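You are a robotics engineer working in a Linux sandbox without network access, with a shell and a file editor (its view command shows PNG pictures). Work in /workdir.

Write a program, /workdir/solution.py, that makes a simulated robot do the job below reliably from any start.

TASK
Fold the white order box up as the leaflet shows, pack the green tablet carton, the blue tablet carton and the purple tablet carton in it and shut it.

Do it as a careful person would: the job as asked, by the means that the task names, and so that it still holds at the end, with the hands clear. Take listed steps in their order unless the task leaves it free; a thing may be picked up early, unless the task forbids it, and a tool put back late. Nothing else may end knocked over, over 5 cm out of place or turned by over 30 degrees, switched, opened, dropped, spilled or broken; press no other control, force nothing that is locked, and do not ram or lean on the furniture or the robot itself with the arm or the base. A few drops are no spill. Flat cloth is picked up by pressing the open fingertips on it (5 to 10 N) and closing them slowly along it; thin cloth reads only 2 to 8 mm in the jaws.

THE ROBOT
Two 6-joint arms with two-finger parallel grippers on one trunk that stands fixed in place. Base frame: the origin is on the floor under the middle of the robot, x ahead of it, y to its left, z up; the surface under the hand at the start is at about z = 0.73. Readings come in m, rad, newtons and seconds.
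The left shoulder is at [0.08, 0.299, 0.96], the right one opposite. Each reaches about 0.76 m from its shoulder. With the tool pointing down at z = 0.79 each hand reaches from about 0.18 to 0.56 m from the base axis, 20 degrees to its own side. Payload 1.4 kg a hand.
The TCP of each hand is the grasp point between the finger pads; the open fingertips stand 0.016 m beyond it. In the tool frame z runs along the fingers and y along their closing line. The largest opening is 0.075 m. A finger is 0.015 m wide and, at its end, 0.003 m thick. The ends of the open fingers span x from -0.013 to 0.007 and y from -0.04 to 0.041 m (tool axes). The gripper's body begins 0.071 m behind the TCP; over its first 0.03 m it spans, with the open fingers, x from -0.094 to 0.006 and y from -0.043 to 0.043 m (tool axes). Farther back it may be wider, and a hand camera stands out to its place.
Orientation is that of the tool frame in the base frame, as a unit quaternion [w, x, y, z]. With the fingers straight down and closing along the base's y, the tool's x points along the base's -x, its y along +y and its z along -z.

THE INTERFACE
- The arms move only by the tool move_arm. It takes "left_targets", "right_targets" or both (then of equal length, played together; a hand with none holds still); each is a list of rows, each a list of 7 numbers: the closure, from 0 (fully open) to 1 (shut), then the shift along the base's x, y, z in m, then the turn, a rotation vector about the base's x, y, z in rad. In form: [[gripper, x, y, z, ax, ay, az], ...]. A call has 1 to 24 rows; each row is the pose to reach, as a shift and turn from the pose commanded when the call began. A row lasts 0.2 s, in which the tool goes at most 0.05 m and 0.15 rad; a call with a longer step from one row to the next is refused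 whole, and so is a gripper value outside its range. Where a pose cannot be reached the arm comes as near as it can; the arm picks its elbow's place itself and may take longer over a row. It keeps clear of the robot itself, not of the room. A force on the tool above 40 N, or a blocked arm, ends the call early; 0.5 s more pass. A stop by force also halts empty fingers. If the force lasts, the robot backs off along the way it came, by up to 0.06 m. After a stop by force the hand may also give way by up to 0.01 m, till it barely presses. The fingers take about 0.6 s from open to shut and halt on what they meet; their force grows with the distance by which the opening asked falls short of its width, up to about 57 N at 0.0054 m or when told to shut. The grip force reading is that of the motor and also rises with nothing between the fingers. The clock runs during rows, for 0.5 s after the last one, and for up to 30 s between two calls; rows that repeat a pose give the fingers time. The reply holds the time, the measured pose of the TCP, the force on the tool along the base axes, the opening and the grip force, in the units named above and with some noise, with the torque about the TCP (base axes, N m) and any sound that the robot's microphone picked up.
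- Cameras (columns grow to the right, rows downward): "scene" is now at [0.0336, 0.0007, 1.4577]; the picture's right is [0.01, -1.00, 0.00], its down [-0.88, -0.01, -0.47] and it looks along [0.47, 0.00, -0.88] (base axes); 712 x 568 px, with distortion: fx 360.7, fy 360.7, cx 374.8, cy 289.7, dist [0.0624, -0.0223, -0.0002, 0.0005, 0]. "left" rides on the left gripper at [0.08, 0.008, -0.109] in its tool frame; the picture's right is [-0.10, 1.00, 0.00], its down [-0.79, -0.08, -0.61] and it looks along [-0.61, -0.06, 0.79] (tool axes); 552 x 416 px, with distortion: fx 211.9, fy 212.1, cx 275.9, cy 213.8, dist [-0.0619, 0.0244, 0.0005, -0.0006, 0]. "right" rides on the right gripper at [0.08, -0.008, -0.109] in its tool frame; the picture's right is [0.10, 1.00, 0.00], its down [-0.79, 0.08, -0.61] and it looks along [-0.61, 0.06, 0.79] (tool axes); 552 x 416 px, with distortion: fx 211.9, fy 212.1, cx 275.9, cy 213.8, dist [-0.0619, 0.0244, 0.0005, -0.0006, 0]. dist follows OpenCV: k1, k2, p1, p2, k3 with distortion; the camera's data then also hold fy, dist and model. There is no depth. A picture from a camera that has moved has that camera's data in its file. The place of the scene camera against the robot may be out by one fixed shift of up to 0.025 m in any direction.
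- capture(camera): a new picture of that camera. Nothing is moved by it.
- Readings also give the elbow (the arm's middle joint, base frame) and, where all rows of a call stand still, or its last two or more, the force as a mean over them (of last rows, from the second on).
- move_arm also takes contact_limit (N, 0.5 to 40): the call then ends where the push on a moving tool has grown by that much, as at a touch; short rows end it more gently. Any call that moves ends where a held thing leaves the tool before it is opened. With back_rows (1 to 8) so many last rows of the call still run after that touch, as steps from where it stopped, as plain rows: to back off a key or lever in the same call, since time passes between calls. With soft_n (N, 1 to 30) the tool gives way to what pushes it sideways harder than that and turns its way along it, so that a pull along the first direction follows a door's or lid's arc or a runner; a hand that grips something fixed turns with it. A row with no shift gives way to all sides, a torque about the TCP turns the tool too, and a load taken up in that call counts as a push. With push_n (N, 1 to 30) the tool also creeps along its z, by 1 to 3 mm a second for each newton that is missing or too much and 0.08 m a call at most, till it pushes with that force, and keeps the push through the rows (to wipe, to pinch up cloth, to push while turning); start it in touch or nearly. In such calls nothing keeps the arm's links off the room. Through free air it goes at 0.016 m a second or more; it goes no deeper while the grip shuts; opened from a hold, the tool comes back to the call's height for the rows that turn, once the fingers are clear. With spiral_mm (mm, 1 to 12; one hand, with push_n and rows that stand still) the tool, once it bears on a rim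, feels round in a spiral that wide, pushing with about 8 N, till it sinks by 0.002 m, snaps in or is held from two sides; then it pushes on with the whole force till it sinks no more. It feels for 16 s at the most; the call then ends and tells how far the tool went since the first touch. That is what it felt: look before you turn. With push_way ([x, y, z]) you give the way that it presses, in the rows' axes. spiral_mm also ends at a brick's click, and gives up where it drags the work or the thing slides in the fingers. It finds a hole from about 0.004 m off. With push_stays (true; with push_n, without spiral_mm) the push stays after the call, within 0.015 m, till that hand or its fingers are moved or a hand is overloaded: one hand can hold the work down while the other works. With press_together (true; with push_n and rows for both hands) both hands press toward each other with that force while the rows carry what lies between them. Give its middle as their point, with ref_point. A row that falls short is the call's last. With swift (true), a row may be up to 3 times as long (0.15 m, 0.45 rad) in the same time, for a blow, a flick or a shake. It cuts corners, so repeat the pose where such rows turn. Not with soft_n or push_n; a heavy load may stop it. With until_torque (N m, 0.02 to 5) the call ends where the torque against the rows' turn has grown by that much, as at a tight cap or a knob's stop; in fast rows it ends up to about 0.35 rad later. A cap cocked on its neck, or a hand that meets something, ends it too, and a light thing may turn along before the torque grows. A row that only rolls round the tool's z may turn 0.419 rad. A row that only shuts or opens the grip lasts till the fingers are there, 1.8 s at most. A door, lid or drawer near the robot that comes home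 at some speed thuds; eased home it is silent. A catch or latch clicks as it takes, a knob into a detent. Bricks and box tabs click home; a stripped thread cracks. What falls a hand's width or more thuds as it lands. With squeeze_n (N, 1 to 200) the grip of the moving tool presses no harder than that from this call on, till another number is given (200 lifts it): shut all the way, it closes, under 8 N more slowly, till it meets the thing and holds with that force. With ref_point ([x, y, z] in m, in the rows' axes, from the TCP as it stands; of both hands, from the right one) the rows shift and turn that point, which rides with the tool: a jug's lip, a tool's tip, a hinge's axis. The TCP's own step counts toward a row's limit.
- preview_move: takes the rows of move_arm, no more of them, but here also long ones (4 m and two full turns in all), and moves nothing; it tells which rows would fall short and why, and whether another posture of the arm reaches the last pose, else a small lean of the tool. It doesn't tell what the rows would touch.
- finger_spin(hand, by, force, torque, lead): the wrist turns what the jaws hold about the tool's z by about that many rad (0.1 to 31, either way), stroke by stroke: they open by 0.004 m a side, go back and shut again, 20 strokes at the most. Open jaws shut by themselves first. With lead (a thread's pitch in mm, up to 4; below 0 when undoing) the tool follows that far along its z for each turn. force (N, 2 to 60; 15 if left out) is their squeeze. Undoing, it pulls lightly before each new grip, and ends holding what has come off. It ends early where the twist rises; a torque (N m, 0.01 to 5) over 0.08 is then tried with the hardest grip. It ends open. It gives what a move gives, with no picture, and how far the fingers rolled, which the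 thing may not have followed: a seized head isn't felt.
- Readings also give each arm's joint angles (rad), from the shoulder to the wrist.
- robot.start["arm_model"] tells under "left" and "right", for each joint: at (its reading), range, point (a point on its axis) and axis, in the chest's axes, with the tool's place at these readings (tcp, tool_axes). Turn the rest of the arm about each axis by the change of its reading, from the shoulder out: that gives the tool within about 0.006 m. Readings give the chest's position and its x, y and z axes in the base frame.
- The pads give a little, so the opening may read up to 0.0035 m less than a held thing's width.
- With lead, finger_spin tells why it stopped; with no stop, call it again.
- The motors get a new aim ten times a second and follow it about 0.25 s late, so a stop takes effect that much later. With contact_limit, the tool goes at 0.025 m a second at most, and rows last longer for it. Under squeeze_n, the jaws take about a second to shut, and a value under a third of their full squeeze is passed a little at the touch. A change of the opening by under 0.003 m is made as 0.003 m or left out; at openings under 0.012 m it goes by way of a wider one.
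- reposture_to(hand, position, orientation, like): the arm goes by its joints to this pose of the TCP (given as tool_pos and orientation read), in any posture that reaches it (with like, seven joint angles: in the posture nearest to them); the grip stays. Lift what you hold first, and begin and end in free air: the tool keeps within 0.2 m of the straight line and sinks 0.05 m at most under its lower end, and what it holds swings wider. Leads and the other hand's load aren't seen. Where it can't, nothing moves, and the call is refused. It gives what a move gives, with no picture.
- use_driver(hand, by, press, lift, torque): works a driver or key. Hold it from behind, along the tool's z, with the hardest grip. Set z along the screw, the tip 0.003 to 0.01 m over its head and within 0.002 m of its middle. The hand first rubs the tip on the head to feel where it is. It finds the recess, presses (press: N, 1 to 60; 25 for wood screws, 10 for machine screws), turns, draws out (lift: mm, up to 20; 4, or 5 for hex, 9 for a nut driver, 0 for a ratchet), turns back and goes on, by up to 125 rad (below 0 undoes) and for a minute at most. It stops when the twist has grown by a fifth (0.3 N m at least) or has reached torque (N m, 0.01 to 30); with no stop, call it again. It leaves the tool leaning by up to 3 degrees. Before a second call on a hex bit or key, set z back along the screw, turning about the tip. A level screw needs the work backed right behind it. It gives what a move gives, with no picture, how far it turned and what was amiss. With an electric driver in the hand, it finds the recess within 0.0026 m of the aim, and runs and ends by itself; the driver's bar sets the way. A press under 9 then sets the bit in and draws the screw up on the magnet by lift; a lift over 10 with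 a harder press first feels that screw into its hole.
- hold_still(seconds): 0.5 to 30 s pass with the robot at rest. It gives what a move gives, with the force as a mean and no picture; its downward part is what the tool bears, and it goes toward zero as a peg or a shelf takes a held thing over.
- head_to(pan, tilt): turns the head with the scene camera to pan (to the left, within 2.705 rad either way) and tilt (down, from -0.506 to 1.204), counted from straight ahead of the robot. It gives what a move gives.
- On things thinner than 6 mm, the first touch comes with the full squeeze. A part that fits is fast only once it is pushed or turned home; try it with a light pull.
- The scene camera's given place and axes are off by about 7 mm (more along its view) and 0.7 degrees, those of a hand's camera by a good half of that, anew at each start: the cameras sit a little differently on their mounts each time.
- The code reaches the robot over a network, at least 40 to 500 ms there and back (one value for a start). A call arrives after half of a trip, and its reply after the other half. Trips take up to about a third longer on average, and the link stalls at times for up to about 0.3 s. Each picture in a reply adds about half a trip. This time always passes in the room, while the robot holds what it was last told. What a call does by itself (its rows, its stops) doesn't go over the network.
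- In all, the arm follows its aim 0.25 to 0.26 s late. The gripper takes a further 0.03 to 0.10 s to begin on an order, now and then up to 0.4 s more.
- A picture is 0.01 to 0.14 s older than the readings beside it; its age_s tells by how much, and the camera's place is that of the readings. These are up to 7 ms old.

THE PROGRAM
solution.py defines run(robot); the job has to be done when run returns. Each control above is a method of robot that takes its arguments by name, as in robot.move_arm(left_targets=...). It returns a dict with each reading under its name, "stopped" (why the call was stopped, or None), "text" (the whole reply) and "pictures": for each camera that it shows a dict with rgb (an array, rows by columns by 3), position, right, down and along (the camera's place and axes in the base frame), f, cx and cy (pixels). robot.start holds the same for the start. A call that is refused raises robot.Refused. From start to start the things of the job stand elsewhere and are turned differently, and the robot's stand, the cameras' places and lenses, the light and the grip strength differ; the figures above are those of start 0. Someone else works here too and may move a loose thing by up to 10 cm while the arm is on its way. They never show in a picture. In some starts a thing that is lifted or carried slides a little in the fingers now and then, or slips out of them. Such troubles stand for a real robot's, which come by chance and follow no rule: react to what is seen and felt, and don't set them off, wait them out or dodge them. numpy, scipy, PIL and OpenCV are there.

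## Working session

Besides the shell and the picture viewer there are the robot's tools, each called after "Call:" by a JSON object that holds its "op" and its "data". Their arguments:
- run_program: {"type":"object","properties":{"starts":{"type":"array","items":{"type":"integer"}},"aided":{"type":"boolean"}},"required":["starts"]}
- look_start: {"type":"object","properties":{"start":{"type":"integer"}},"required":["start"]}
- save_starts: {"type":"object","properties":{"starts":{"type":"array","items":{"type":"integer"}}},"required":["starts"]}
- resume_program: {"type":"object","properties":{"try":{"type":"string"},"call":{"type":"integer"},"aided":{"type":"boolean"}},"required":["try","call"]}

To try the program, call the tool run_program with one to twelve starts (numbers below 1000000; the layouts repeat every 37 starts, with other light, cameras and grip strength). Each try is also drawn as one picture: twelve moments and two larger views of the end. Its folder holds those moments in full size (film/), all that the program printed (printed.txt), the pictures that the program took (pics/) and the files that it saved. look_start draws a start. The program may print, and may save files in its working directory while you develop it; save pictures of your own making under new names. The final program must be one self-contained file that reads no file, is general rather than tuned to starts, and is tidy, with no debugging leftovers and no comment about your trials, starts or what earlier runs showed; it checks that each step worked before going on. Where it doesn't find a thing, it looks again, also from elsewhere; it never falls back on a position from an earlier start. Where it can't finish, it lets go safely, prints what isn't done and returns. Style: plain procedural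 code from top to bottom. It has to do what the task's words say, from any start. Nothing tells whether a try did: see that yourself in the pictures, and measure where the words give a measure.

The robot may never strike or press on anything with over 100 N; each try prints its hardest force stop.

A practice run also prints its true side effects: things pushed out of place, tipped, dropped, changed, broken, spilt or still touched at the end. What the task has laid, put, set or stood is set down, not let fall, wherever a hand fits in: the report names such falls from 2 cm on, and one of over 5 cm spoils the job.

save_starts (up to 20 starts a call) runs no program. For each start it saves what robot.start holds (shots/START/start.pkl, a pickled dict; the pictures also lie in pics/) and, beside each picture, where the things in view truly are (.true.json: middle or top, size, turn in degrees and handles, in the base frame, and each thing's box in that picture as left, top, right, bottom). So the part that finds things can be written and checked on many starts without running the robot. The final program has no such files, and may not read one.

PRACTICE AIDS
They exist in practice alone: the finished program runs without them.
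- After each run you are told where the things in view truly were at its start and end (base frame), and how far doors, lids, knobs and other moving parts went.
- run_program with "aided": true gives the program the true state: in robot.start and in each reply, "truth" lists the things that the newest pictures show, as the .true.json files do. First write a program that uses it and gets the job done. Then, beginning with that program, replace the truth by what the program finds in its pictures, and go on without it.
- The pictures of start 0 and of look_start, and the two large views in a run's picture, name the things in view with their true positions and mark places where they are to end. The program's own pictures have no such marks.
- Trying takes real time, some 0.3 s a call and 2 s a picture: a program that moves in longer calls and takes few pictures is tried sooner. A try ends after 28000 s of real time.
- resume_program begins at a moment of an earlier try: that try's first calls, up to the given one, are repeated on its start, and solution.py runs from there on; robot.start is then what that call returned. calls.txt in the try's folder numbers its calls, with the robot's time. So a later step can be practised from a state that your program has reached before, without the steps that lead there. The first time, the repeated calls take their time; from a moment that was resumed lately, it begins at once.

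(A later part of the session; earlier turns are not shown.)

```bash
cd /workdir && cat c5.py
```

```text
# ---------------------------------------------------------------- folding a flap with one hand

# Card springs back, so each fold is taken further than it is to stay, and some are held there.
# crease, way outward, width (mm), the angle to fold it to, seconds to hold it, the angle that it then keeps
FLAPS = {
    'right side': ((86.5, 0), (1, 0), 40.7, 150, 8, 82),
    'left side': ((-86.5, 0), (-1, 0), 40.7, 150, 8, 82),
    'hem': ((0, -101), (0, -1), 41.2, 158, 4, 76),
    'right lid wing': ((82, 159), (1, 0), 33, 180, 0, 90),
    'left lid wing': ((-82, 159), (-1, 0), 33, 180, 0, 90),
    'lid flap': ((0, 200.6), (0, 1), 32.7, 100, 0, 56),
}
PRESS = 17.0


def flap_angle(name):
    return S.mean[BOX] @ (fold_direction(name) > 0)


def flap_frame(box, name, facing):
    (x, y), way = FLAPS[name][:2]
    return crease_frame(box, (x + 18 * facing * (name == 'hem'), y), way, facing)


def over_flap(box, name, facing):
    return straddle(flap_frame(box, name, facing), 10, 62, 0, OPEN)


def flap_outline(hand, name, facing):
    frame = flap_frame(ORIGIN, name, facing)
    return {hand: [over_flap(ORIGIN, name, facing)] + [straddle(frame, -33, 3, tilt, jaws, -1, (-4, -PRESS))
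                                                       for tilt, jaws in ((0, OPEN), (40, 55), (40, 20))]}


def flap_ways(*names):
    return [way(name, fold_flap, (hand, name, facing), flap_outline(hand, name, facing))
            for name in names for hand in HANDS for facing in (1, -1)]


def pinch_flap(hand, name, facing):
    """One stroke: the inner finger holds the card down while the outer one takes the flap's edge up.

    Tells whether the flap came high enough to be folded right over.
    """
    width, final, seconds = FLAPS[name][2:5]
    frame = flap_frame(S.mean[BOX], name, facing)
    start = max(flap_angle(name), 0)
    flat = width * sind(start) < 8
    inner = -min(69 - width * cosd(start), width + 9, 36 if name == 'hem' else 99)
    level = -2.5 if flat else 0
    go(hand, straddle(frame, inner, 11, level, OPEN, -1), free=True, squeeze_n=200)
    settle(hand)
    go(hand, straddle(frame, inner, 3, level, OPEN, -1),
       straddle(frame, inner, 3, level, OPEN, -1, (0, -PRESS), 0.1 if flat else -1), step=0.005)
    inner, height = fingertip(hand, frame, -1)
    force = (-4, -PRESS)
    path = []
    if flat:
        level = np.degrees(np.arcsin(pose(hand)[1][:, 2] @ frame.out)) - 0.3
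        path = [straddle(frame, inner, height, level, width * cosd(start) - inner, -1, force, -0.5, 7)] * 4
    depth = max(width * sind(start) - 3, 1)
    top = np.clip(np.degrees(np.arcsin(np.clip((width * sind(55) - depth) / -inner, 0, 1))), 28, 40)
    for i, tilt in enumerate(np.linspace(level, top, 7)[1:]):
        reach = -inner - (0.6 * i if flat else 0)
        lead = np.degrees(np.arcsin(min(1, (depth + reach * sind(tilt)) / width)))
        span = width * cosd(lead) + reach * cosd(tilt)
        path.append(straddle(frame, -reach, height, tilt, span, -1, force, squeeze=7 if flat else 3))
    go(hand, *path, swing=0.14, squeeze_n=22 if flat else 12)
    note('stroke', round(start), round(inner), round(height), name, 'lead', round(lead), round(opening(hand) - span))  #dev
    if lead > 50:
        over = min(final, 158)
        flush = -inner * cosd(top) + 1.5
        last = (1.5 + 1.5 * cosd(over) - inner * sind(over)) / sind(over - top)
        for jaws, squeeze in ((flush, 16), (last, 28)):
            go(hand, *[straddle(frame, inner, height, top, w, -1, force)
                       for w in np.linspace(opening(hand), jaws, 2 + int(abs(opening(hand) - jaws) / 4))[1:]], squeeze_n=squeeze)
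        note('closed', name, round(opening(hand)), round(jaws))  #dev
        if final > over:
            last = max(last, 18)
            go(hand, *[straddle(frame, inner, height, np.degrees(np.arcsin(3 / last)), last, -1, (0, -PRESS), 0.2)] * 2)
            note('flattened', name)  #dev
            go(hand, straddle(frame, inner, height, top, last, -1, (0, -PRESS)))
        if seconds:
            wait(seconds)
    inner = fingertip(hand, frame, -1)[0]
    go(hand, *[straddle(frame, inner, height, top, w, -1, (0, -PRESS)) for w in np.linspace(opening(hand), OPEN, 5)[1:]],
       straddle(frame, inner, height, 10, OPEN, -1, (0, -PRESS)), squeeze_n=200)
    inner = fingertip(hand, frame, -1)[0]
    go(hand, straddle(frame, inner, height, 10, OPEN, -1), straddle(frame, inner, 25, 10, OPEN, -1))
    return lead > 50


def fold_flap(hand, name, facing):
    keeps = FLAPS[name][5]
    approach(hand, over_flap(S.mean[BOX], name, facing), {name: (0, 105)} if name in S.tried else None)
    S.tried.add(name)
    for _ in range(5):
        try:
            over = pinch_flap(hand, name, facing)
        except Halted:
            over = False
            let_go(hand)
        loosen(0.006, 2)
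        go(hand, over_flap(S.mean[BOX], name, facing), free=True)
        see_box(hand, {name: (0, 105 if over else min(flap_angle(name) + 45, 105))})
        if over and flap_angle(name) > keeps - 17:
            return True
        if ease(flap_outline(hand, name, facing), S.mean[:3]) < ENOUGH:
            break
    return False


# ---------------------------------------------------------------- the ears

def ear_name(end, which):
    return ('right ' if which > 0 else 'left ') + ('back' if end > 0 else 'front') + ' ear'


def ear_pose(box, end, which, fold, z=3, press=0, wide=0):
    """One fingertip is the pivot on the flat card while the other is behind the ear (end: 1 back, which: 1 right)."""
    pivot = np.array([which * 35, end * 83])
    behind = 1.5 + 4 * (fold > 60) + wide
    push = np.array([which * (86.5 - 34 * sind(fold) + behind * cosd(fold)), end * (53.3 + 34 * cosd(fold) + behind * sind(fold))])
    span = np.linalg.norm(push - pivot)
    way = about(UP, which * end * np.degrees(np.arcsin(6 / span)))[:2, :2] @ (push - pivot) / span
    frame = crease_frame(box, pivot, way, -which * end)
    return straddle(frame, 0, z, 5 if fold < 20 else 3, min(np.sqrt(span ** 2 - 36), OPEN), -1, (0, -press))


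def ear_ways():
    return [way(ear_name(end, which), fold_ear, (hand, end, which),
                {hand: [ear_pose(ORIGIN, end, which, 0, 55, wide=25)] + [ear_pose(ORIGIN, end, which, fold, 3, 14) for fold in (0, 90, 160)]})
            for end in (1, -1) for which in (1, -1) for hand in HANDS]


def fold_ear(hand, end, which):
    name = ear_name(end, which)
    side = PANELS[name][0]
    approach(hand, ear_pose(S.mean[BOX], end, which, 0, 55, wide=25), {name: (0, 105)} if name in S.tried else None)
    S.tried.add(name)
    S.done.discard('upright ' + side)
    box = S.mean[:3].copy()
    go(hand, ear_pose(box, end, which, 0, 55, wide=25), ear_pose(box, end, which, 0, 11, wide=25), free=True)
    go(hand, ear_pose(box, end, which, 0, wide=25), ear_pose(box, end, which, 0, 3, 14, wide=25), step=0.005)
    for fold in (0, 30, 60, 90, 120, 140, 160):
        go(hand, ear_pose(box, end, which, fold - 15, 3, 14), ear_pose(box, end, which, fold, 3, 14), step=0.005, swing=0.06)
    note('swept', name, side)  #dev
    go(hand, *[ear_pose(box, end, which, fold, 3, 14) for fold in (140, 120, 100, 80)], ear_pose(box, end, which, 70),
       ear_pose(box, end, which, 70, 55), ear_pose(box, end, which, 0, 55, wide=25))
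    loosen(0.003, 1.5)
    expect(FOLD[side], 68, 6)
    see_box(hand, {name: (0, 105)})
    return angle(name) > 68


def upright_ways():
    """Sweeping the ears leaves the sides leaning outward; a grip on each sets it upright again."""
    return [way('upright ' + name, slide_box, (hand, name, facing), grip_outline(hand, name, facing))
            for name in ('right side', 'left side') for hand in HANDS for facing in (1, -1)]


# ---------------------------------------------------------------- the front, with one hand holding the floor down

def hold_path(box, side):
    """The way of the holding hand from the back onto the floor; its camera is at that side (1 right)."""
    frame = crease_frame(box, (15 * side, 0), (0, 1), -side)
    return [straddle(frame, r, z, -35, 0, force=(0, -push)) for r, z, push in ((45, 60, 0), (27, 14, 0), (25, 4, 0), (25, 4, PRESS))]


def hold_down(hand, path_at):
    """Set the shut fingers down along the path that path_at gives for the box, and leave them pressing."""
    rest(other(hand))
    approach(hand, changed(path_at(S.mean[BOX])[0], jaws=OPEN))
    path = path_at(S.mean[BOX])
    go(hand, path[0], path[0], path[1], free=True)
    go(hand, *path[2:], step=0.005)
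    loosen(0.002, 0.7)
    return path


def front_frame(box, side):
    return crease_frame(box, (12 * side, -56.5), (0, -1), side)


def raise_pose(box, side, fold, jaws, back=20, pull=0):
    """The jaws round the standing hem, `back` mm from its foot, with the front wall folded by so much."""
    tilt = -20 + 0.55 * fold
    return straddle(front_frame(box, side), 41 * cosd(fold) - back * sind(tilt), 1.5 + 41 * sind(fold) + back * cosd(tilt),
                    tilt, jaws, force=(-pull * sind(fold), pull * cosd(fold)))


def tuck_path(box, side):
    """The outer finger pushes the front wall upright while the inner one rolls the hem down inside it.

    The hem wedges the ears inward as it comes down on them; it is eased off once, so that they spring back.
    """
    frame = front_frame(box, side)
    return [straddle(frame, r, z, tilt, jaws, 1, force, bears) for r, z, tilt, jaws, bears, *force in (
        (82, 50, -60, OPEN, 0, 0, 0), (80, 17, -60, 45, 0, 0, 0), (45, 16, -60, 45, -1, -2, 0), (26, 17, -60, 45, -1, -3, 0),
        (14, 20, -60, 45, 0.5, -5, 1), (5, 22, -59, 45, 1, -7, 0), (4.5, 22, -45, 44, 0, -5, -2), (4.5, 22, -30, 43, -1, -2, -5),
        (4.5, 22, -22, 42, -1, -2, -7), (4.5, 22, -30, 43, -1, -3, -3), (4.5, 22, -35, 43, -1, -4, -1), (4.5, 22, -30, 43, -1, -2, -5),
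        (4.5, 22, -14, 38, -1, -2, -10), (4, 21, 0, 32, -1, -4, -8), (4, 10, 0, 34, 0, -2, -6), (4, 3, 0, 38, 0, -2, -10))]


def follow(hand, path, exact=0):
    """Go through the waypoints one by one, each time adding to the next what the soft arm lacked at the last.

    The first `exact` of them are gone to again while the hand is more than a few millimetres off.
    """
    offset = np.zeros(3)
    for i, w in enumerate(path):
        for _ in range(3 if i < exact else 1):
            go(hand, changed(w, p=w.p + offset), step=0.012)
            short = w.p - pose(hand)[0]
            offset = np.clip(offset + 0.45 * short, -0.012, 0.012)
            if np.linalg.norm(short) < 0.0035:
                break
            S.last_q[hand] = read_joints(hand)
        note(i, (short @ about(UP, S.mean[2]) * 1000).round(), round(opening(hand)), front_truth())  #dev


def raise_front(hand, side):
    """Crease the front wall by lifting it by its hem."""
    approach(hand, raise_pose(S.mean[BOX], side, 0, OPEN, 70))
    box = S.mean[:3].copy()
    go(hand, raise_pose(box, side, 0, 45, 70), raise_pose(box, side, 0, 45), free=True)
    fold = 30 * (1 < grip(hand, raise_pose(box, side, 0, 0), 40) < 8)
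    if fold:
        follow(hand, [raise_pose(box, side, up, 0, pull=4.5) for up in (20, 45, 65)])
    go(hand, raise_pose(box, side, fold, 0), *[raise_pose(box, side, fold, 45)] * 3, raise_pose(box, side, fold, OPEN, 70), squeeze_n=200)
    expect(FOLD['front wall'], fold, 5)


def tuck_front(hand, side):
    """Roll the hem over the ears and squeeze the double wall until its two tabs click into their slots."""
    approach(hand, tuck_path(S.mean[BOX], side)[0], {'front wall': (0, 90)})
    path, frame = tuck_path(S.mean[BOX], side), front_frame(S.mean[BOX], side)
    go(hand, path[0], changed(path[0], jaws=45), path[1], free=True)
    follow(hand, path[1:], 6)
    go(hand, *[straddle(frame, 3, 4, 0, 10, 1, (-1, -2), 0, 10)] * 3, squeeze_n=45)
    wait(1)
    thickness, last = opening(hand), S.aim[hand]
    go(hand, *[raised(last, 0, jaws=30)] * 3, raised(last, 0.06, jaws=30), squeeze_n=200)
    note('squeezed', round(thickness, 1), 'clicks', S.clicks, front_truth())  #dev
    if 6 < thickness < 11.5 and S.clicks < 2:
        go(hand, *[straddle(frame, -3, z, 0, 0, force=(0, -push)) for z, push in ((62, 0), (62, 0), (62, 0), (45, 0), (44, 12), (45, 0), (62, 0))], step=0.006)
        note('pressed', 'clicks', S.clicks, front_truth())  #dev
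    go(hand, raised(last, 0.06, jaws=OPEN))


def front_ways():
    return [way('front', fold_front, (holder, side),
                {holder: hold_path(ORIGIN, side)[::3],
                 other(holder): [raise_pose(ORIGIN, side, fold, 45, 70) for fold in (0, 65)] + tuck_path(ORIGIN, side)[1::2]}, 90 + 90 * side)
            for holder, side in (('right', 1), ('left', -1))]


def fold_front(holder, side):
    worker = other(holder)
    path = hold_down(holder, lambda box: hold_path(box, side))
    for _ in range(5):
        if angle('front wall') < 20:
            raise_front(worker, side)
        else:
            tuck_front(worker, side)
            for name, value in zip(('front wall', 'wall top', 'inner wall'), (89, 84, 96) if S.clicks > 1 else (52, 76, 25)):
                expect(FOLD[name], value, 2 if S.clicks > 1 else 10)
            if S.clicks > 1:
                break
    for name in ('right side', 'left side', 'right front ear', 'left front ear') * (S.clicks > 1):
        expect(FOLD[name], 89, 1)
    see_box(worker)
    go(holder, *path[2::-1], raised(path[0], 0.04))
    loosen(0.003, 1)
    return S.clicks > 1


# ---------------------------------------------------------------- the lid, with one hand holding the box down

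def weigh_path(box, side):
    """The way of the holding hand over the front wall onto the middle carton."""
    frame = crease_frame(box, (10 * side, -10), (0, -1), side)
    return [straddle(frame, back * sind(40), 20 + back * cosd(40) + up, -40, 0, force=(0, -push))
            for back, up, push in ((70, 12, 0), (2, 8, 0), (0, 0, 0), (0, 0, 13))]


def stop_path(box, side):
    """The way of the holding hand onto the top of the front wall."""
    frame = crease_frame(box, (22 * side, -52), (0, -1), side)
    return [straddle(frame, r, z, -55, 0, force=(0, -push)) for r, z, push in ((30, 75, 0), (0, 53, 0), (0, 46, 0), (0, 46, 16))]


def wing_pose(box, side, fold, jaws, above=0, pull=0):
    """The jaws round a standing wing (1 right), with the back wall folded by so much."""
    frame = crease_frame(box, (side * 81, 56.5 + 104 * cosd(fold) - 21 * sind(fold)), (side, 0), side)
    w = straddle(frame, 0, 104 * sind(fold) + 21 * cosd(fold) - 10 + above, 0, jaws)
    return waypoint(w.p, w.R, jaws, pull * (cosd(fold) * UP - sind(fold) * frame.along), ORIGIN)


def on_lid(fold, far, off=0):
    """The point `far` mm along the lid's outside and `off` mm from it, in the plane across the back wall's foot.

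    `fold` is the angle of lid and back wall together.
    """
    wall, off = min(fold, 90), off + 1.5
    return np.array([41 * cosd(wall) + far * cosd(fold) + off * sind(fold), 1.5 + 41 * sind(wall) + far * sind(fold) - off * cosd(fold)])


def on_flap(fold, bend, far):
    return on_lid(fold, 103, -1.5) + [far * cosd(fold + bend) + 1.5 * sind(fold + bend), far * sind(fold + bend) - 1.5 * cosd(fold + bend)]


def lid_frame(box, side):
    return crease_frame(box, (0, 56.5), (0, 1), -side)


def against(fold, push):
    return -push * sind(fold), push * cosd(fold)


def scoop_pose(box, side, fold, push=0, off=0, far=72):
    """The open jaws round the lid's ridge, the outer fingertip behind the lid."""
    return straddle(lid_frame(box, side), *on_lid(fold, far, off), np.interp(fold, (45, 90, 120), (-58, -45, -42)), 70, 1,
                    against(fold + np.interp(fold, (60, 100), (0, 25)), push))


def ridge_pose(box, side, fold, bend, push, pinch, far, deep):
    """One fingertip pushes behind the lid's ridge, `far` mm along it, and the other `deep` mm down the flap."""
    rear = on_lid(fold, far)
    line = rear - on_flap(fold, bend, deep)
    return straddle(lid_frame(box, side), *rear, np.degrees(np.arctan2(line[1], line[0])), np.linalg.norm(line), 1,
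                    np.add(against(fold, push), against(fold + bend, pinch)), 0)


def press_pose(box, side, fold, push, off=0):
    return straddle(lid_frame(box, side), *on_lid(fold, 50, off), -18, OPEN, 1, against(fold, push))


def lid_ways():
    return [way('lid', shut_lid, (holder, side),
                {holder: weigh_path(ORIGIN, side)[::3] + stop_path(ORIGIN, side)[::3],
                 other(holder): [wing_pose(ORIGIN, side, fold, 30, 30) for fold in (0, 40, 72)]
                 + [scoop_pose(ORIGIN, side, 33, 0, 12, 130), scoop_pose(ORIGIN, side, 33), scoop_pose(ORIGIN, side, 100, 3),
                    ridge_pose(ORIGIN, side, 123, 56, 2, 2, 70, 14), ridge_pose(ORIGIN, side, 156, 104, 5, 7, 50, 21),
                    press_pose(ORIGIN, side, 180, 14)]}, 90 + 90 * side)
            for holder, side in (('left', 1), ('right', -1))]


def lift_lid(hand, side):
    """Crease the back wall by lifting the lid by one wing, so that a finger fits under it."""
    approach(hand, wing_pose(S.mean[BOX], side, 0, OPEN, 50))
    box = S.mean[:3].copy()
    go(hand, wing_pose(box, side, 0, 30, 50), wing_pose(box, side, 0, 30), free=True)
    fold = 40 * (1 < grip(hand, wing_pose(box, side, 0, 0), 20) < 8)
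    if fold:
        go(hand, *[wing_pose(box, side, up, 0, pull=2.5) for up in range(12, 73, 12)])
        wait(6)
        go(hand, wing_pose(box, side, 55, 0), wing_pose(box, side, fold, 0))
    go(hand, *[wing_pose(box, side, fold, 30)] * 3, wing_pose(box, side, fold, 30, 50), wing_pose(box, side, fold, OPEN, 50), squeeze_n=200)
    see_box(hand, {'back wall': (0, 70)})


def shut_lid(holder, side):
    worker = other(holder)
    weigh = hold_down(holder, lambda box: weigh_path(box, side))
    for _ in range(2):
        if angle('back wall') < 22:
            lift_lid(worker, side)
    box, fold, bend = S.mean[:3].copy(), angle('back wall'), FLAPS['lid flap'][5]
    if fold < 22:
        raise Halted
    travel(worker, scoop_pose(box, side, fold, 0, 12, 130))
    go(worker, scoop_pose(box, side, fold, 0, 10), free=True)
    go(worker, *[scoop_pose(box, side, up, 2 if up < 110 else 3) for up in range(50, 121, 10)],
       *[ridge_pose(box, side, up, bend, 2, 2, 70, 14) for up in (122, 123)])
    note('over', lid_truth())  #dev

    # With the ridge between the worker's fingers the box stays put while the holder moves to the front wall.
    stop = stop_path(box, side)
    go(holder, weigh[2])
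    go(holder, raised(weigh[0], -0.007), *stop[:2], free=True)
    go(holder, *stop[2:], step=0.005)
    go(worker, ridge_pose(box, side, 135, bend, 2, 1.5, 70, 16), ridge_pose(box, side, 146, bend, 2, 1, 50, 20))
    note('ready', lid_truth())  #dev
    for step in ((148, 75, 3, 4, 50, 21), (150, 92, 4, 6, 50, 21), (156, 104, 5, 7, 50, 21), (162, 104, 6, 7, 50, 19), (169, 102, 6, 7, 50, 16)):
        go(worker, ridge_pose(box, side, *step), step=0.008)
        note(step[0], lid_truth())  #dev
    go(worker, ridge_pose(box, side, 171, 90, 9, 0, 50, 8), press_pose(box, side, 174, 10))
    go(holder, stop[2], stop[0])
    go(worker, press_pose(box, side, 180, 14))
    wait(8)
    note('pressed', lid_truth())  #dev
    go(worker, press_pose(box, side, 180, 0), press_pose(box, side, 180, 0, 70))
    for name, value in (('back wall', 87), ('lid', 95), ('lid flap', 83)):
        expect(FOLD[name], value, 3)
    loosen(0.006, 2)
    go(holder, changed(raised(stop[0], 0.02), jaws=OPEN))
    rest(worker)
    note('shut', lid_truth())  #dev
    look(picture(holder))
    return True
```

```bash
cd /workdir && cat c2.py
```

```text
# ---------------------------------------------------------------- the box's shape

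def mirrored(outline):
    return [(-x, y) for x, y in outline[::-1]]


def symmetric(half):
    return half + mirrored(half)


CARD = 0.003
SIDE = [(86.5, -53.3), (127.2, -53.3), (127.2, 53.3), (86.5, 53.3)]
FRONT_EAR = [(88.7, -53.3), (88.7, -105.5), (115, -105.5), (125, -86), (125, -53.3)]
BACK_EAR = [(125.2, 53.3), (125.2, 79), (115, 99.3), (88.9, 99.3), (88.9, 53.3)]
WING = [(82, 101), (88, 102.7), (94, 106.3), (101, 113.7), (108.5, 125), (115, 139), (115, 179.3), (82, 192.3)]
SLOT = [(29.4, -52), (29.4, -48), (65, -48), (65, -52)]
SLOTS = [SLOT, mirrored(SLOT)]
# Each panel on the flat blank (mm; x to the box's right, y toward the lid):
# what it hangs on, a point of its crease, the way from the crease into it, and its outline.
PANELS = {
    'floor': (None, (0, 0), (0, 1), symmetric([(86.5, -56.5), (86.5, 56.5)])),
    'right side': ('floor', (86.5, 0), (1, 0), SIDE),
    'left side': ('floor', (-86.5, 0), (-1, 0), mirrored(SIDE)),
    'right front ear': ('right side', (107, -53.3), (0, -1), FRONT_EAR),
    'left front ear': ('left side', (-107, -53.3), (0, -1), mirrored(FRONT_EAR)),
    'right back ear': ('right side', (107, 53.3), (0, 1), BACK_EAR),
    'left back ear': ('left side', (-107, 53.3), (0, 1), mirrored(BACK_EAR)),
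    'front wall': ('floor', (0, -56.5), (0, -1), symmetric([(86.5, -97.6), (86.5, -56.5)])),
    'wall top': ('front wall', (0, -97.6), (0, -1), symmetric([(83.3, -104.4), (83.3, -97.6)])),
    'inner wall': ('wall top', (0, -104.4), (0, -1), symmetric(
        [(29.5, -142.2), (31, -145.3), (63.5, -145.3), (65, -142.2), (80.5, -142.2), (83.2, -104.4)])),
    'back wall': ('floor', (0, 56.5), (0, 1), symmetric([(86.5, 56.5), (86.5, 96.5), (82, 97.6)])),
    'lid': ('back wall', (0, 97.6), (0, 1), symmetric([(82, 97.6), (82, 199), (76.5, 200.6)])),
    'right lid wing': ('lid', (82, 159), (1, 0), WING),
    'left lid wing': ('lid', (-82, 159), (-1, 0), mirrored(WING)),
    'lid flap': ('lid', (0, 200.6), (0, 1), symmetric([(76.5, 200.6), (65.5, 233.3)])),
}
NAMES = list(PANELS)

# One Kalman filter holds the box (x, y, turn and the 14 fold angles), the error of the scene camera
# and, for each arm, the lasting and the momentary errors of its joints.
BOX, SCENE = slice(0, 17), slice(17, 23)
ARM = {'left': slice(23, 35), 'right': slice(35, 47)}
FOLD = {name: 2 + i for i, name in enumerate(NAMES) if i}


def angle(name):
    return S.mean[FOLD[name]]


def expect(index, value, spread):
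    """Replace what the filter holds at index by a new guess."""
    index = np.arange(len(S.mean))[index].reshape(-1)
    S.mean[index] = value
    S.cov[index, :] = S.cov[:, index] = 0
    S.cov[index, index] = np.square(spread)


def loosen(shift, degrees):
    """The box may have slid by about so much."""
    S.cov[:3, :3] += np.diag([shift, shift, degrees]) ** 2


def apart(first, second):
    """How far two places (x, y, turn) differ, a turn counting as its way at 0.1 m."""
    return np.hypot(np.linalg.norm(first[:2] - second[:2]), 0.1 * np.radians(wrap(first[2] - second[2])))


def on_box(box, x, y, z):
    """The point that lies x, y mm from the middle of the box's floor and z mm over the table."""
    return np.array([box[0], box[1], TABLE]) + about(UP, box[2]) @ np.array([x, y, z]) / 1000


def panel_frames(box):
    """For each panel, the turn and the shift that take the flat blank to where it is."""
    R, t = [about(UP, box[2])], [np.array([box[0], box[1], TABLE + CARD / 2])]
    for fold, (parent, crease, (x, y), _) in zip(box[3:], list(PANELS.values())[1:]):
        j, crease = NAMES.index(parent), np.array([*crease, 0]) / 1000
        K = np.array([[0, 0, -x], [0, 0, -y], [x, y, 0]])
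        F = np.eye(3) + sind(fold) * K + (1 - cosd(fold)) * K @ K
        R.append(R[j] @ F)
        t.append(t[j] + R[j] @ (crease - F @ crease))
    return np.array(R), np.array(t)


def panel_corners(box):
    return [np.c_[np.array(panel[3]) / 1000, np.zeros(len(panel[3]))] @ R.T + t
            for panel, R, t in zip(PANELS.values(), *panel_frames(box))]


def cut_edge_points():
    """Points along all cut edges of the blank: panel number, x, y and the outward direction."""
    points = []
    for k, panel in enumerate(PANELS.values()):
        others = [np.float32(PANELS[name][3]) for name in NAMES if name != NAMES[k]]
        for outline in [panel[3]] + (SLOTS if k == 0 else []):
            for a, b in zip(np.array(outline, float), np.roll(outline, -1, 0)):
                length = np.linalg.norm(b - a)
                out = (b - a)[::-1] * [1, -1] / length
                count = int(length / 4 + 0.5)
                for p in a + np.outer((np.arange(count) + 0.5) / count, b - a):
                    if all(cv2.pointPolygonTest(o, tuple(p + 0.7 * out), False) <= 0 for o in others):
                        points.append((k, *p / 1000, *out))
    return np.array(points)


EDGE = cut_edge_points()
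OWNER = EDGE[:, 0].astype(int)


def inside(outline, p):
    a = np.array(outline) / 1000
    b = np.roll(a, -1, 0)
    x, y = p[:, :1], p[:, 1:2]
    crossing = a[:, 0] + (y - a[:, 1]) * (b[:, 0] - a[:, 0]) / (b[:, 1] - a[:, 1] + 1e-12)
    return (((a[:, 1] > y) != (b[:, 1] > y)) & (x < crossing)).sum(1) % 2 == 1


def ray_hits(eye, points, R, t):
    """For each panel, where the rays from the eye to the points meet it: 1 at the point, inf if missed."""
    hits = np.full((len(R), len(points)), np.inf)
    for k, panel in enumerate(PANELS.values()):
        start, way = (eye - t[k]) @ R[k], (points - eye) @ R[k]
        share = (np.sign(start[2]) * CARD / 2 - start[2]) / (way[:, 2] + 1e-12)
        p = start + share[:, None] * way
        met = (share > 0) & inside(panel[3], p)
        if k == 0:
            met &= ~inside(SLOTS[0], p) & ~inside(SLOTS[1], p)
        hits[k, met] = share[met]
    return hits


# ---------------------------------------------------------------- pictures

def project(view, points):
    d = (points - view.at) @ view.R
    x, y = np.moveaxis(d[..., :2] / np.maximum(d[..., 2:], 1e-3), -1, 0)
    k1, k2, p1, p2, k3 = view.dist
    r = np.minimum(x * x + y * y, 3)
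    s = 1 + r * (k1 + r * (k2 + r * k3))
    uv = np.stack([x * s + 2 * p1 * x * y + p2 * (r + 2 * x * x), y * s + p1 * (r + 2 * y * y) + 2 * p2 * x * y], -1)
    return uv * view.focal + view.middle


def sample(image, uv):
    flat = np.clip(uv.reshape(-1, uv.shape[-2], 2), -9999, 9999).astype(np.float32)
    return cv2.remap(image, flat[..., 0], flat[..., 1], cv2.INTER_LINEAR).reshape(uv.shape[:-1] + image.shape[2:])


def nudged(view, nudge):
    R = turn(nudge[3:])
    return changed(view, at=view.pivot + nudge[:3] + R @ (view.at - view.pivot), R=R @ view.R, pivot=view.pivot + nudge[:3])


def develop(picture):
    """A picture as brightness, warmth of colour and a mask of what the dark robot doesn't hide."""
    u, _, v = np.linalg.svd(np.array([picture['right'], picture['down'], picture['along']], float).T)
    rgb = cv2.GaussianBlur(picture['rgb'].astype(np.float32), (0, 0), 0.7) + 6
    light = np.log(rgb.mean(2))
    dark = cv2.morphologyEx(np.uint8(light < np.percentile(light, 90) - 0.95), cv2.MORPH_OPEN, np.ones((5, 5)))
    at = np.array(picture['position'], float)
    return SimpleNamespace(at=at, pivot=at, R=u @ v, dist=picture['dist'], focal=np.array([picture['f'], picture['fy']]),
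                           middle=np.array([picture['cx'], picture['cy']]), rgb=rgb, light=light,
                           warm=np.log(rgb[..., 0] / rgb[..., 2]), seen=1 - np.float32(cv2.dilate(dark, np.ones((7, 7)))))


# The outline of a fingertip as its hand's camera sees it: a point (mm; y from the pad outward)
# and a direction out of the finger, in tool axes.
FINGERTIP = np.array([(x, 0.3, z, 0, -1, 0) for x, z in ((4, 16), (1, 16), (-2, 16), (-4.5, 16), (-7.5, 14), (-10, 11.5))]
                     + [(7, y, z, 0, 1, 0.3) for y, z in ((2.8, 13), (3.4, 10), (4.1, 6), (4.8, 2), (5.6, -3), (6.6, -8))]
                     + [(6.6, 1.7, 15.4, 0.8, 0, 0.6)] * 3) / 1000
MOUNT_SHIFTS = np.stack(np.meshgrid(*[np.arange(-9, 9.1, 0.6) / 1000] * 3), -1).reshape(-1, 3)


def mount_shift(hand, view, p, R):
    """Where the camera truly sits on the hand (read at p, R), from where its pictures show the open fingertips."""
    if opening(hand) > OPEN - 0.5 and S.mount_looks[hand] < 8:
        tips = np.vstack([(FINGERTIP + [0, OPEN / 2000, 0, 0, 0, 0]) * [1, s, 1, 1, s, 1] for s in (1, -1)])
        outside, within = (sample(view.light, project(view, (tips[:, :3] + s * tips[:, 3:] - MOUNT_SHIFTS[:, None]) @ R.T + p))
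                           for s in (0.9, -0.9))
        S.mount_score[hand] += np.clip(outside - within, -1, 1).sum(1)
        S.mount_looks[hand] += 1
    score = S.mount_score[hand] / max(S.mount_looks[hand], 1) - dot(MOUNT_SHIFTS, MOUNT_SHIFTS) / 0.015 ** 2
    weight = np.exp((score - score.max()) * 2)
    return weight @ MOUNT_SHIFTS / weight.sum()


def picture(camera):
    """A new picture, placed as well as is known, and how the filter's state moves that camera."""
    wait()
    view = develop(S.robot.capture(camera=camera)['pictures'][camera])
    link = np.zeros((23, len(S.mean)))
    link[:17, BOX] = np.eye(17)
    if camera == 'scene':
        link[17:, SCENE] = np.eye(6)
        return changed(nudged(view, S.mean[SCENE]), link=link, camera=camera)
    p, R = read_pose(camera)
    mount_at, mount_R = S.mount.setdefault(camera, ((view.at - p) @ R, R.T @ view.R))
    R = view.R @ mount_R.T
    p = view.at - R @ mount_at
    mount_at = mount_at + mount_shift(camera, view, p, R)
    expect(slice(ARM[camera].start + 6, ARM[camera].stop), 0, np.radians([0.15, 0.15, 0.2, 0.35, 0.35, 0.3]))
    p, R, J = pose_for(camera, joints_for(camera, p, R) + joint_error(camera))
    link[17:, ARM[camera]] = np.hstack([J, J])
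    return changed(view, at=p + R @ mount_at, pivot=p, R=R @ mount_R, link=link, camera=camera)


def visible(view, points):
    d = (points - view.at) @ view.R
    return (np.hypot(d[..., 0], d[..., 1]) < 1.7 * d[..., 2]) & (sample(view.seen, project(view, points)) > 0.99)


def ground_grid(centre, reach, step):
    x, y = np.meshgrid(*[c + np.arange(-round(reach / step), round(reach / step) + 1) * step for c in centre[:2]], indexing='ij')
    return np.stack([x, y, np.full_like(x, TABLE)], -1)


def add_whiteness(view, box):
    """Rate each pixel from 0 (as warm as the table, or dark) to 1 (as neutral as the card)."""
    ground = ground_grid(box, 0.26, 0.008).reshape(-1, 3)
    ground = ground[visible(view, ground) & (np.hypot(*(ground[:, :2] - box[:2]).T) < 0.26)]
    if len(ground) < 50:
        view.white = 0 * view.light
        return
    warm, light = (sample(image, project(view, ground)) for image in (view.warm, view.light))
    bright = light > np.percentile(light, 90) - 0.5
    table = np.percentile(warm[bright], 93)
    for _ in range(3):
        table = np.median(warm[bright & (warm > table - 0.09)])
    card = bright & (warm < table - 0.13) & (warm > table - 0.42)
    card = np.median(warm[card]) if card.sum() > 20 else table - 0.25
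    lit = np.clip((view.light - np.percentile(light, 80) + 1.1) / 0.5, 0, 1)
    view.white = np.float32(np.clip((table - view.warm) / (table - card), 0, 1) * lit)
    view.levels = table, card


def edge_places(box, face):
    R, t = panel_frames(box)
    return np.einsum('nij,nj->ni', R[OWNER], np.c_[EDGE[:, 1:3], face * CARD / 2]) + t[OWNER]


def contour(view, box):
    """The cut edges as the view would show them: pixel, direction across and how much each counts."""
    R, t = panel_frames(box)
    face = np.sign(dot(view.at - t, R[:, :, 2]))[OWNER]
    points = edge_places(box, face)
    normal = R[OWNER, :, 2]
    out = np.einsum('nij,nj->ni', R[OWNER, :, :2], EDGE[:, 3:])
    uv = project(view, points)
    along = project(view, points + 0.001 * np.cross(normal, out)) - uv
    size = np.linalg.norm(along, axis=1)
    across = along[:, ::-1] * [1, -1] / (size[:, None] + 1e-9)
    spread = dot(project(view, points + 0.001 * out) - uv, across)
    across *= np.sign(spread)[:, None]
    beside = points + out * (0.0015 / np.maximum(abs(spread), 0.3))[:, None]
    hits = ray_hits(view.at, np.vstack([points, beside]), R, t)
    hits[np.tile(OWNER, 2), np.arange(2 * len(points))] = np.inf
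    before, behind = hits.min(0).reshape(2, -1)
    cut_shows = dot(project(view, points - (face * CARD)[:, None] * normal) - uv, across) > 0.8
    weight = ((before > 0.985) & visible(view, points)) * np.minimum(size * 4, 3) / 3
    return SimpleNamespace(uv=uv, across=across, face=face, weight=weight, plain=np.isinf(behind) | cut_shows)


def edge_strength(view, edges, reach, span):
    """How much the picture looks like each edge at each offset across it."""
    offsets = np.arange(-reach - span, reach + span + 0.01, 0.5)
    lines = edges.uv[:, None] + offsets[:, None] * edges.across[:, None]
    m = int(2 * span)
    kernel = np.r_[np.ones(m), 0, -np.ones(m)][None] / m
    white, light = (cv2.filter2D(sample(image, lines), -1, kernel)[:, m:-m] for image in (view.white, view.light))
    clear = cv2.erode(np.float32(sample(view.seen, lines) > 0.99), np.ones((1, 2 * m + 1)))[:, m:-m]
    shade = np.where(edges.plain, 0.5, 1)[:, None] * np.minimum(abs(light) * 4, 0.6)
    return offsets[m:-m], np.maximum(white, shade) * clear


def agreement(view, box, reach=1):
    """For each edge point, its weight and how well the picture bears it out."""
    edges = contour(view, box)
    return edges.weight, np.minimum(edge_strength(view, edges, reach, 1.5)[1].max(1), 0.5) * 2


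def fit(view, guess, prior, reaches):
    """Pull the box and the camera (17 + 6 numbers) from the guess onto the edges in the picture."""
    start = np.r_[S.mean[BOX], np.zeros(6)]
    state = np.r_[guess, np.zeros(23 - len(guess))]
    probes = np.r_[1e-4, 1e-4, np.full(15, 0.05), np.full(3, 1e-4), np.full(3, 5e-4)]
    for reach in reaches:
        edges = contour(nudged(view, state[17:]), state[BOX])
        offsets, strength = edge_strength(view, edges, reach, max(1.5, reach // 5))
        J = np.stack([dot(project(nudged(view, s[17:]), edge_places(s[BOX], edges.face)) - edges.uv, edges.across)
                      for s in state + np.diag(probes)], 1) / probes
        change = np.zeros(23)
        for width in np.maximum(reach * np.array([0.7, 0.5, 0.35, 0.25]), 0.8):
            vote = np.maximum(strength - 0.12, 0) ** 2 * np.exp(-0.5 * ((offsets - (J @ change)[:, None]) / width) ** 2)
            total = vote.sum(1)
            weighted = J.T * edges.weight * total / (total + 0.15) / (width ** 2 + 1) / 3
            information = weighted @ J
            pull = np.linalg.solve(np.eye(23) + information @ prior,
                                   weighted @ (vote @ offsets / (total + 1e-9) + J @ (state - start)))
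            change = start + prior @ pull - state
        state = state + change
    weight, match = agreement(nudged(view, state[17:]), state[BOX])
    return SimpleNamespace(state=state, pull=pull, information=information, quality=weight @ match / (weight.sum() + 10),
                           score=weight @ (match - 0.4))


def search(view, reach, turns):
    """The pose near the expected one at which the box's outline best covers the white in the picture."""
    step, box = 0.004, S.mean[BOX]
    ground = ground_grid(box, reach + 0.28, step)
    white = np.float32((2 * sample(view.white, project(view, ground)) - 1) * visible(view, ground))
    best = (-np.inf, box)
    for degrees in turns:
        turned = box + degrees * np.eye(17)[2]
        shape = np.zeros((141, 141), np.uint8)
        for corners in panel_corners(turned):
            shadow = view.at + (corners - view.at) * (view.at[2] - TABLE) / np.maximum(view.at[2] - corners[:, 2:], 0.02)
            cv2.fillPoly(shape, [np.int32(((shadow[:, 1::-1] - box[1::-1]) / step + 70) * 16)], 1, shift=4)
        rim = np.ones((7, 7))
        pattern = 2.0 * shape - cv2.dilate(shape, rim) - 0.7 * cv2.erode(shape, rim)
        scores = cv2.matchTemplate(white, np.float32(pattern), cv2.TM_CCORR)
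        shift = np.array(np.unravel_index(scores.argmax(), scores.shape)) - (len(scores) - 1) / 2
        if scores.max() > best[0]:
            best = (scores.max(), turned + np.r_[shift * step, np.zeros(15)])
    return best[1]


def scan(view, box, direction, values):
    """The box with the fold (a direction in its state) set to the value that the picture bears out best."""
    base = box - direction * (box @ (direction > 0))
    scores = []
    for value in values:
        weight, match = agreement(view, base + direction * value, 2)
        scores.append(weight @ (match - 0.4))
    return base + direction * values[np.argmax(scores)]


def believe(view, result):
    """Take a fit into the filter; gives the view with its camera put right."""
    spread = S.cov @ view.link.T
    S.mean = S.mean + spread @ result.pull
    S.cov = S.cov - spread @ np.linalg.solve(np.eye(23) + result.information @ view.link @ spread, result.information) @ spread.T
    S.cov = (S.cov + S.cov.T) / 2
    if view.camera != 'scene':
        p, R = pose(view.camera)
        S.aim[view.camera] = changed(S.aim[view.camera], p=p, R=R)
    return nudged(view, result.state[17:])


def fold_direction(name):
    direction = np.zeros(17)
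    if name == 'hem':
        direction[[FOLD['wall top'], FOLD['inner wall']]] = 0.6, 0.4
    else:
        direction[FOLD[name]] = 1
    return direction


def look(view, unsure=None, reach=0.12, turns=range(-40, 41, 4)):
    """Update the box from a picture; `unsure` names folds with the range in which each may lie.

    Gives the view, or None if the box isn't seen within reach of where it was expected.
    """
    add_whiteness(view, S.mean[BOX])
    loosen(0.0005, 0.2)
    S.cov[3:17, 3:17] += np.diag(S.mean[3:17] > 3) * 0.7 ** 2
    prior = view.link @ S.cov @ view.link.T
    result = max((fit(view, guess, prior, (12, 8, 4, 3, 2)) for guess in (S.mean[BOX], search(view, 0.03, range(-12, 13, 3)))),
                 key=lambda r: r.score)
    elsewhere = search(view, reach, turns)
    if apart(elsewhere, result.state) > 0.015:
        wide = np.diag(np.r_[0.1, 0.1, 30, np.zeros(20)]) ** 2
        moved = fit(view, elsewhere, prior + wide, (12, 8, 4, 3, 2))
        if moved.quality > 0.5 and moved.score > 1.15 * result.score + 5:
            loosen(0.1, 30)
            result = moved
    for name, (low, high) in (unsure or {}).items():
        direction = fold_direction(name)
        box = scan(nudged(view, result.state[17:]), result.state[BOX], direction, np.arange(low, high + 1, 3))
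        for index in np.flatnonzero(direction):
            expect(index, box[index], 10)
        result = fit(view, np.r_[box, result.state[17:]], view.link @ S.cov @ view.link.T, (6, 4, 3, 2))
    S.quality = result.quality  #dev
    return believe(view, result) if result.quality > 0.5 else None
```

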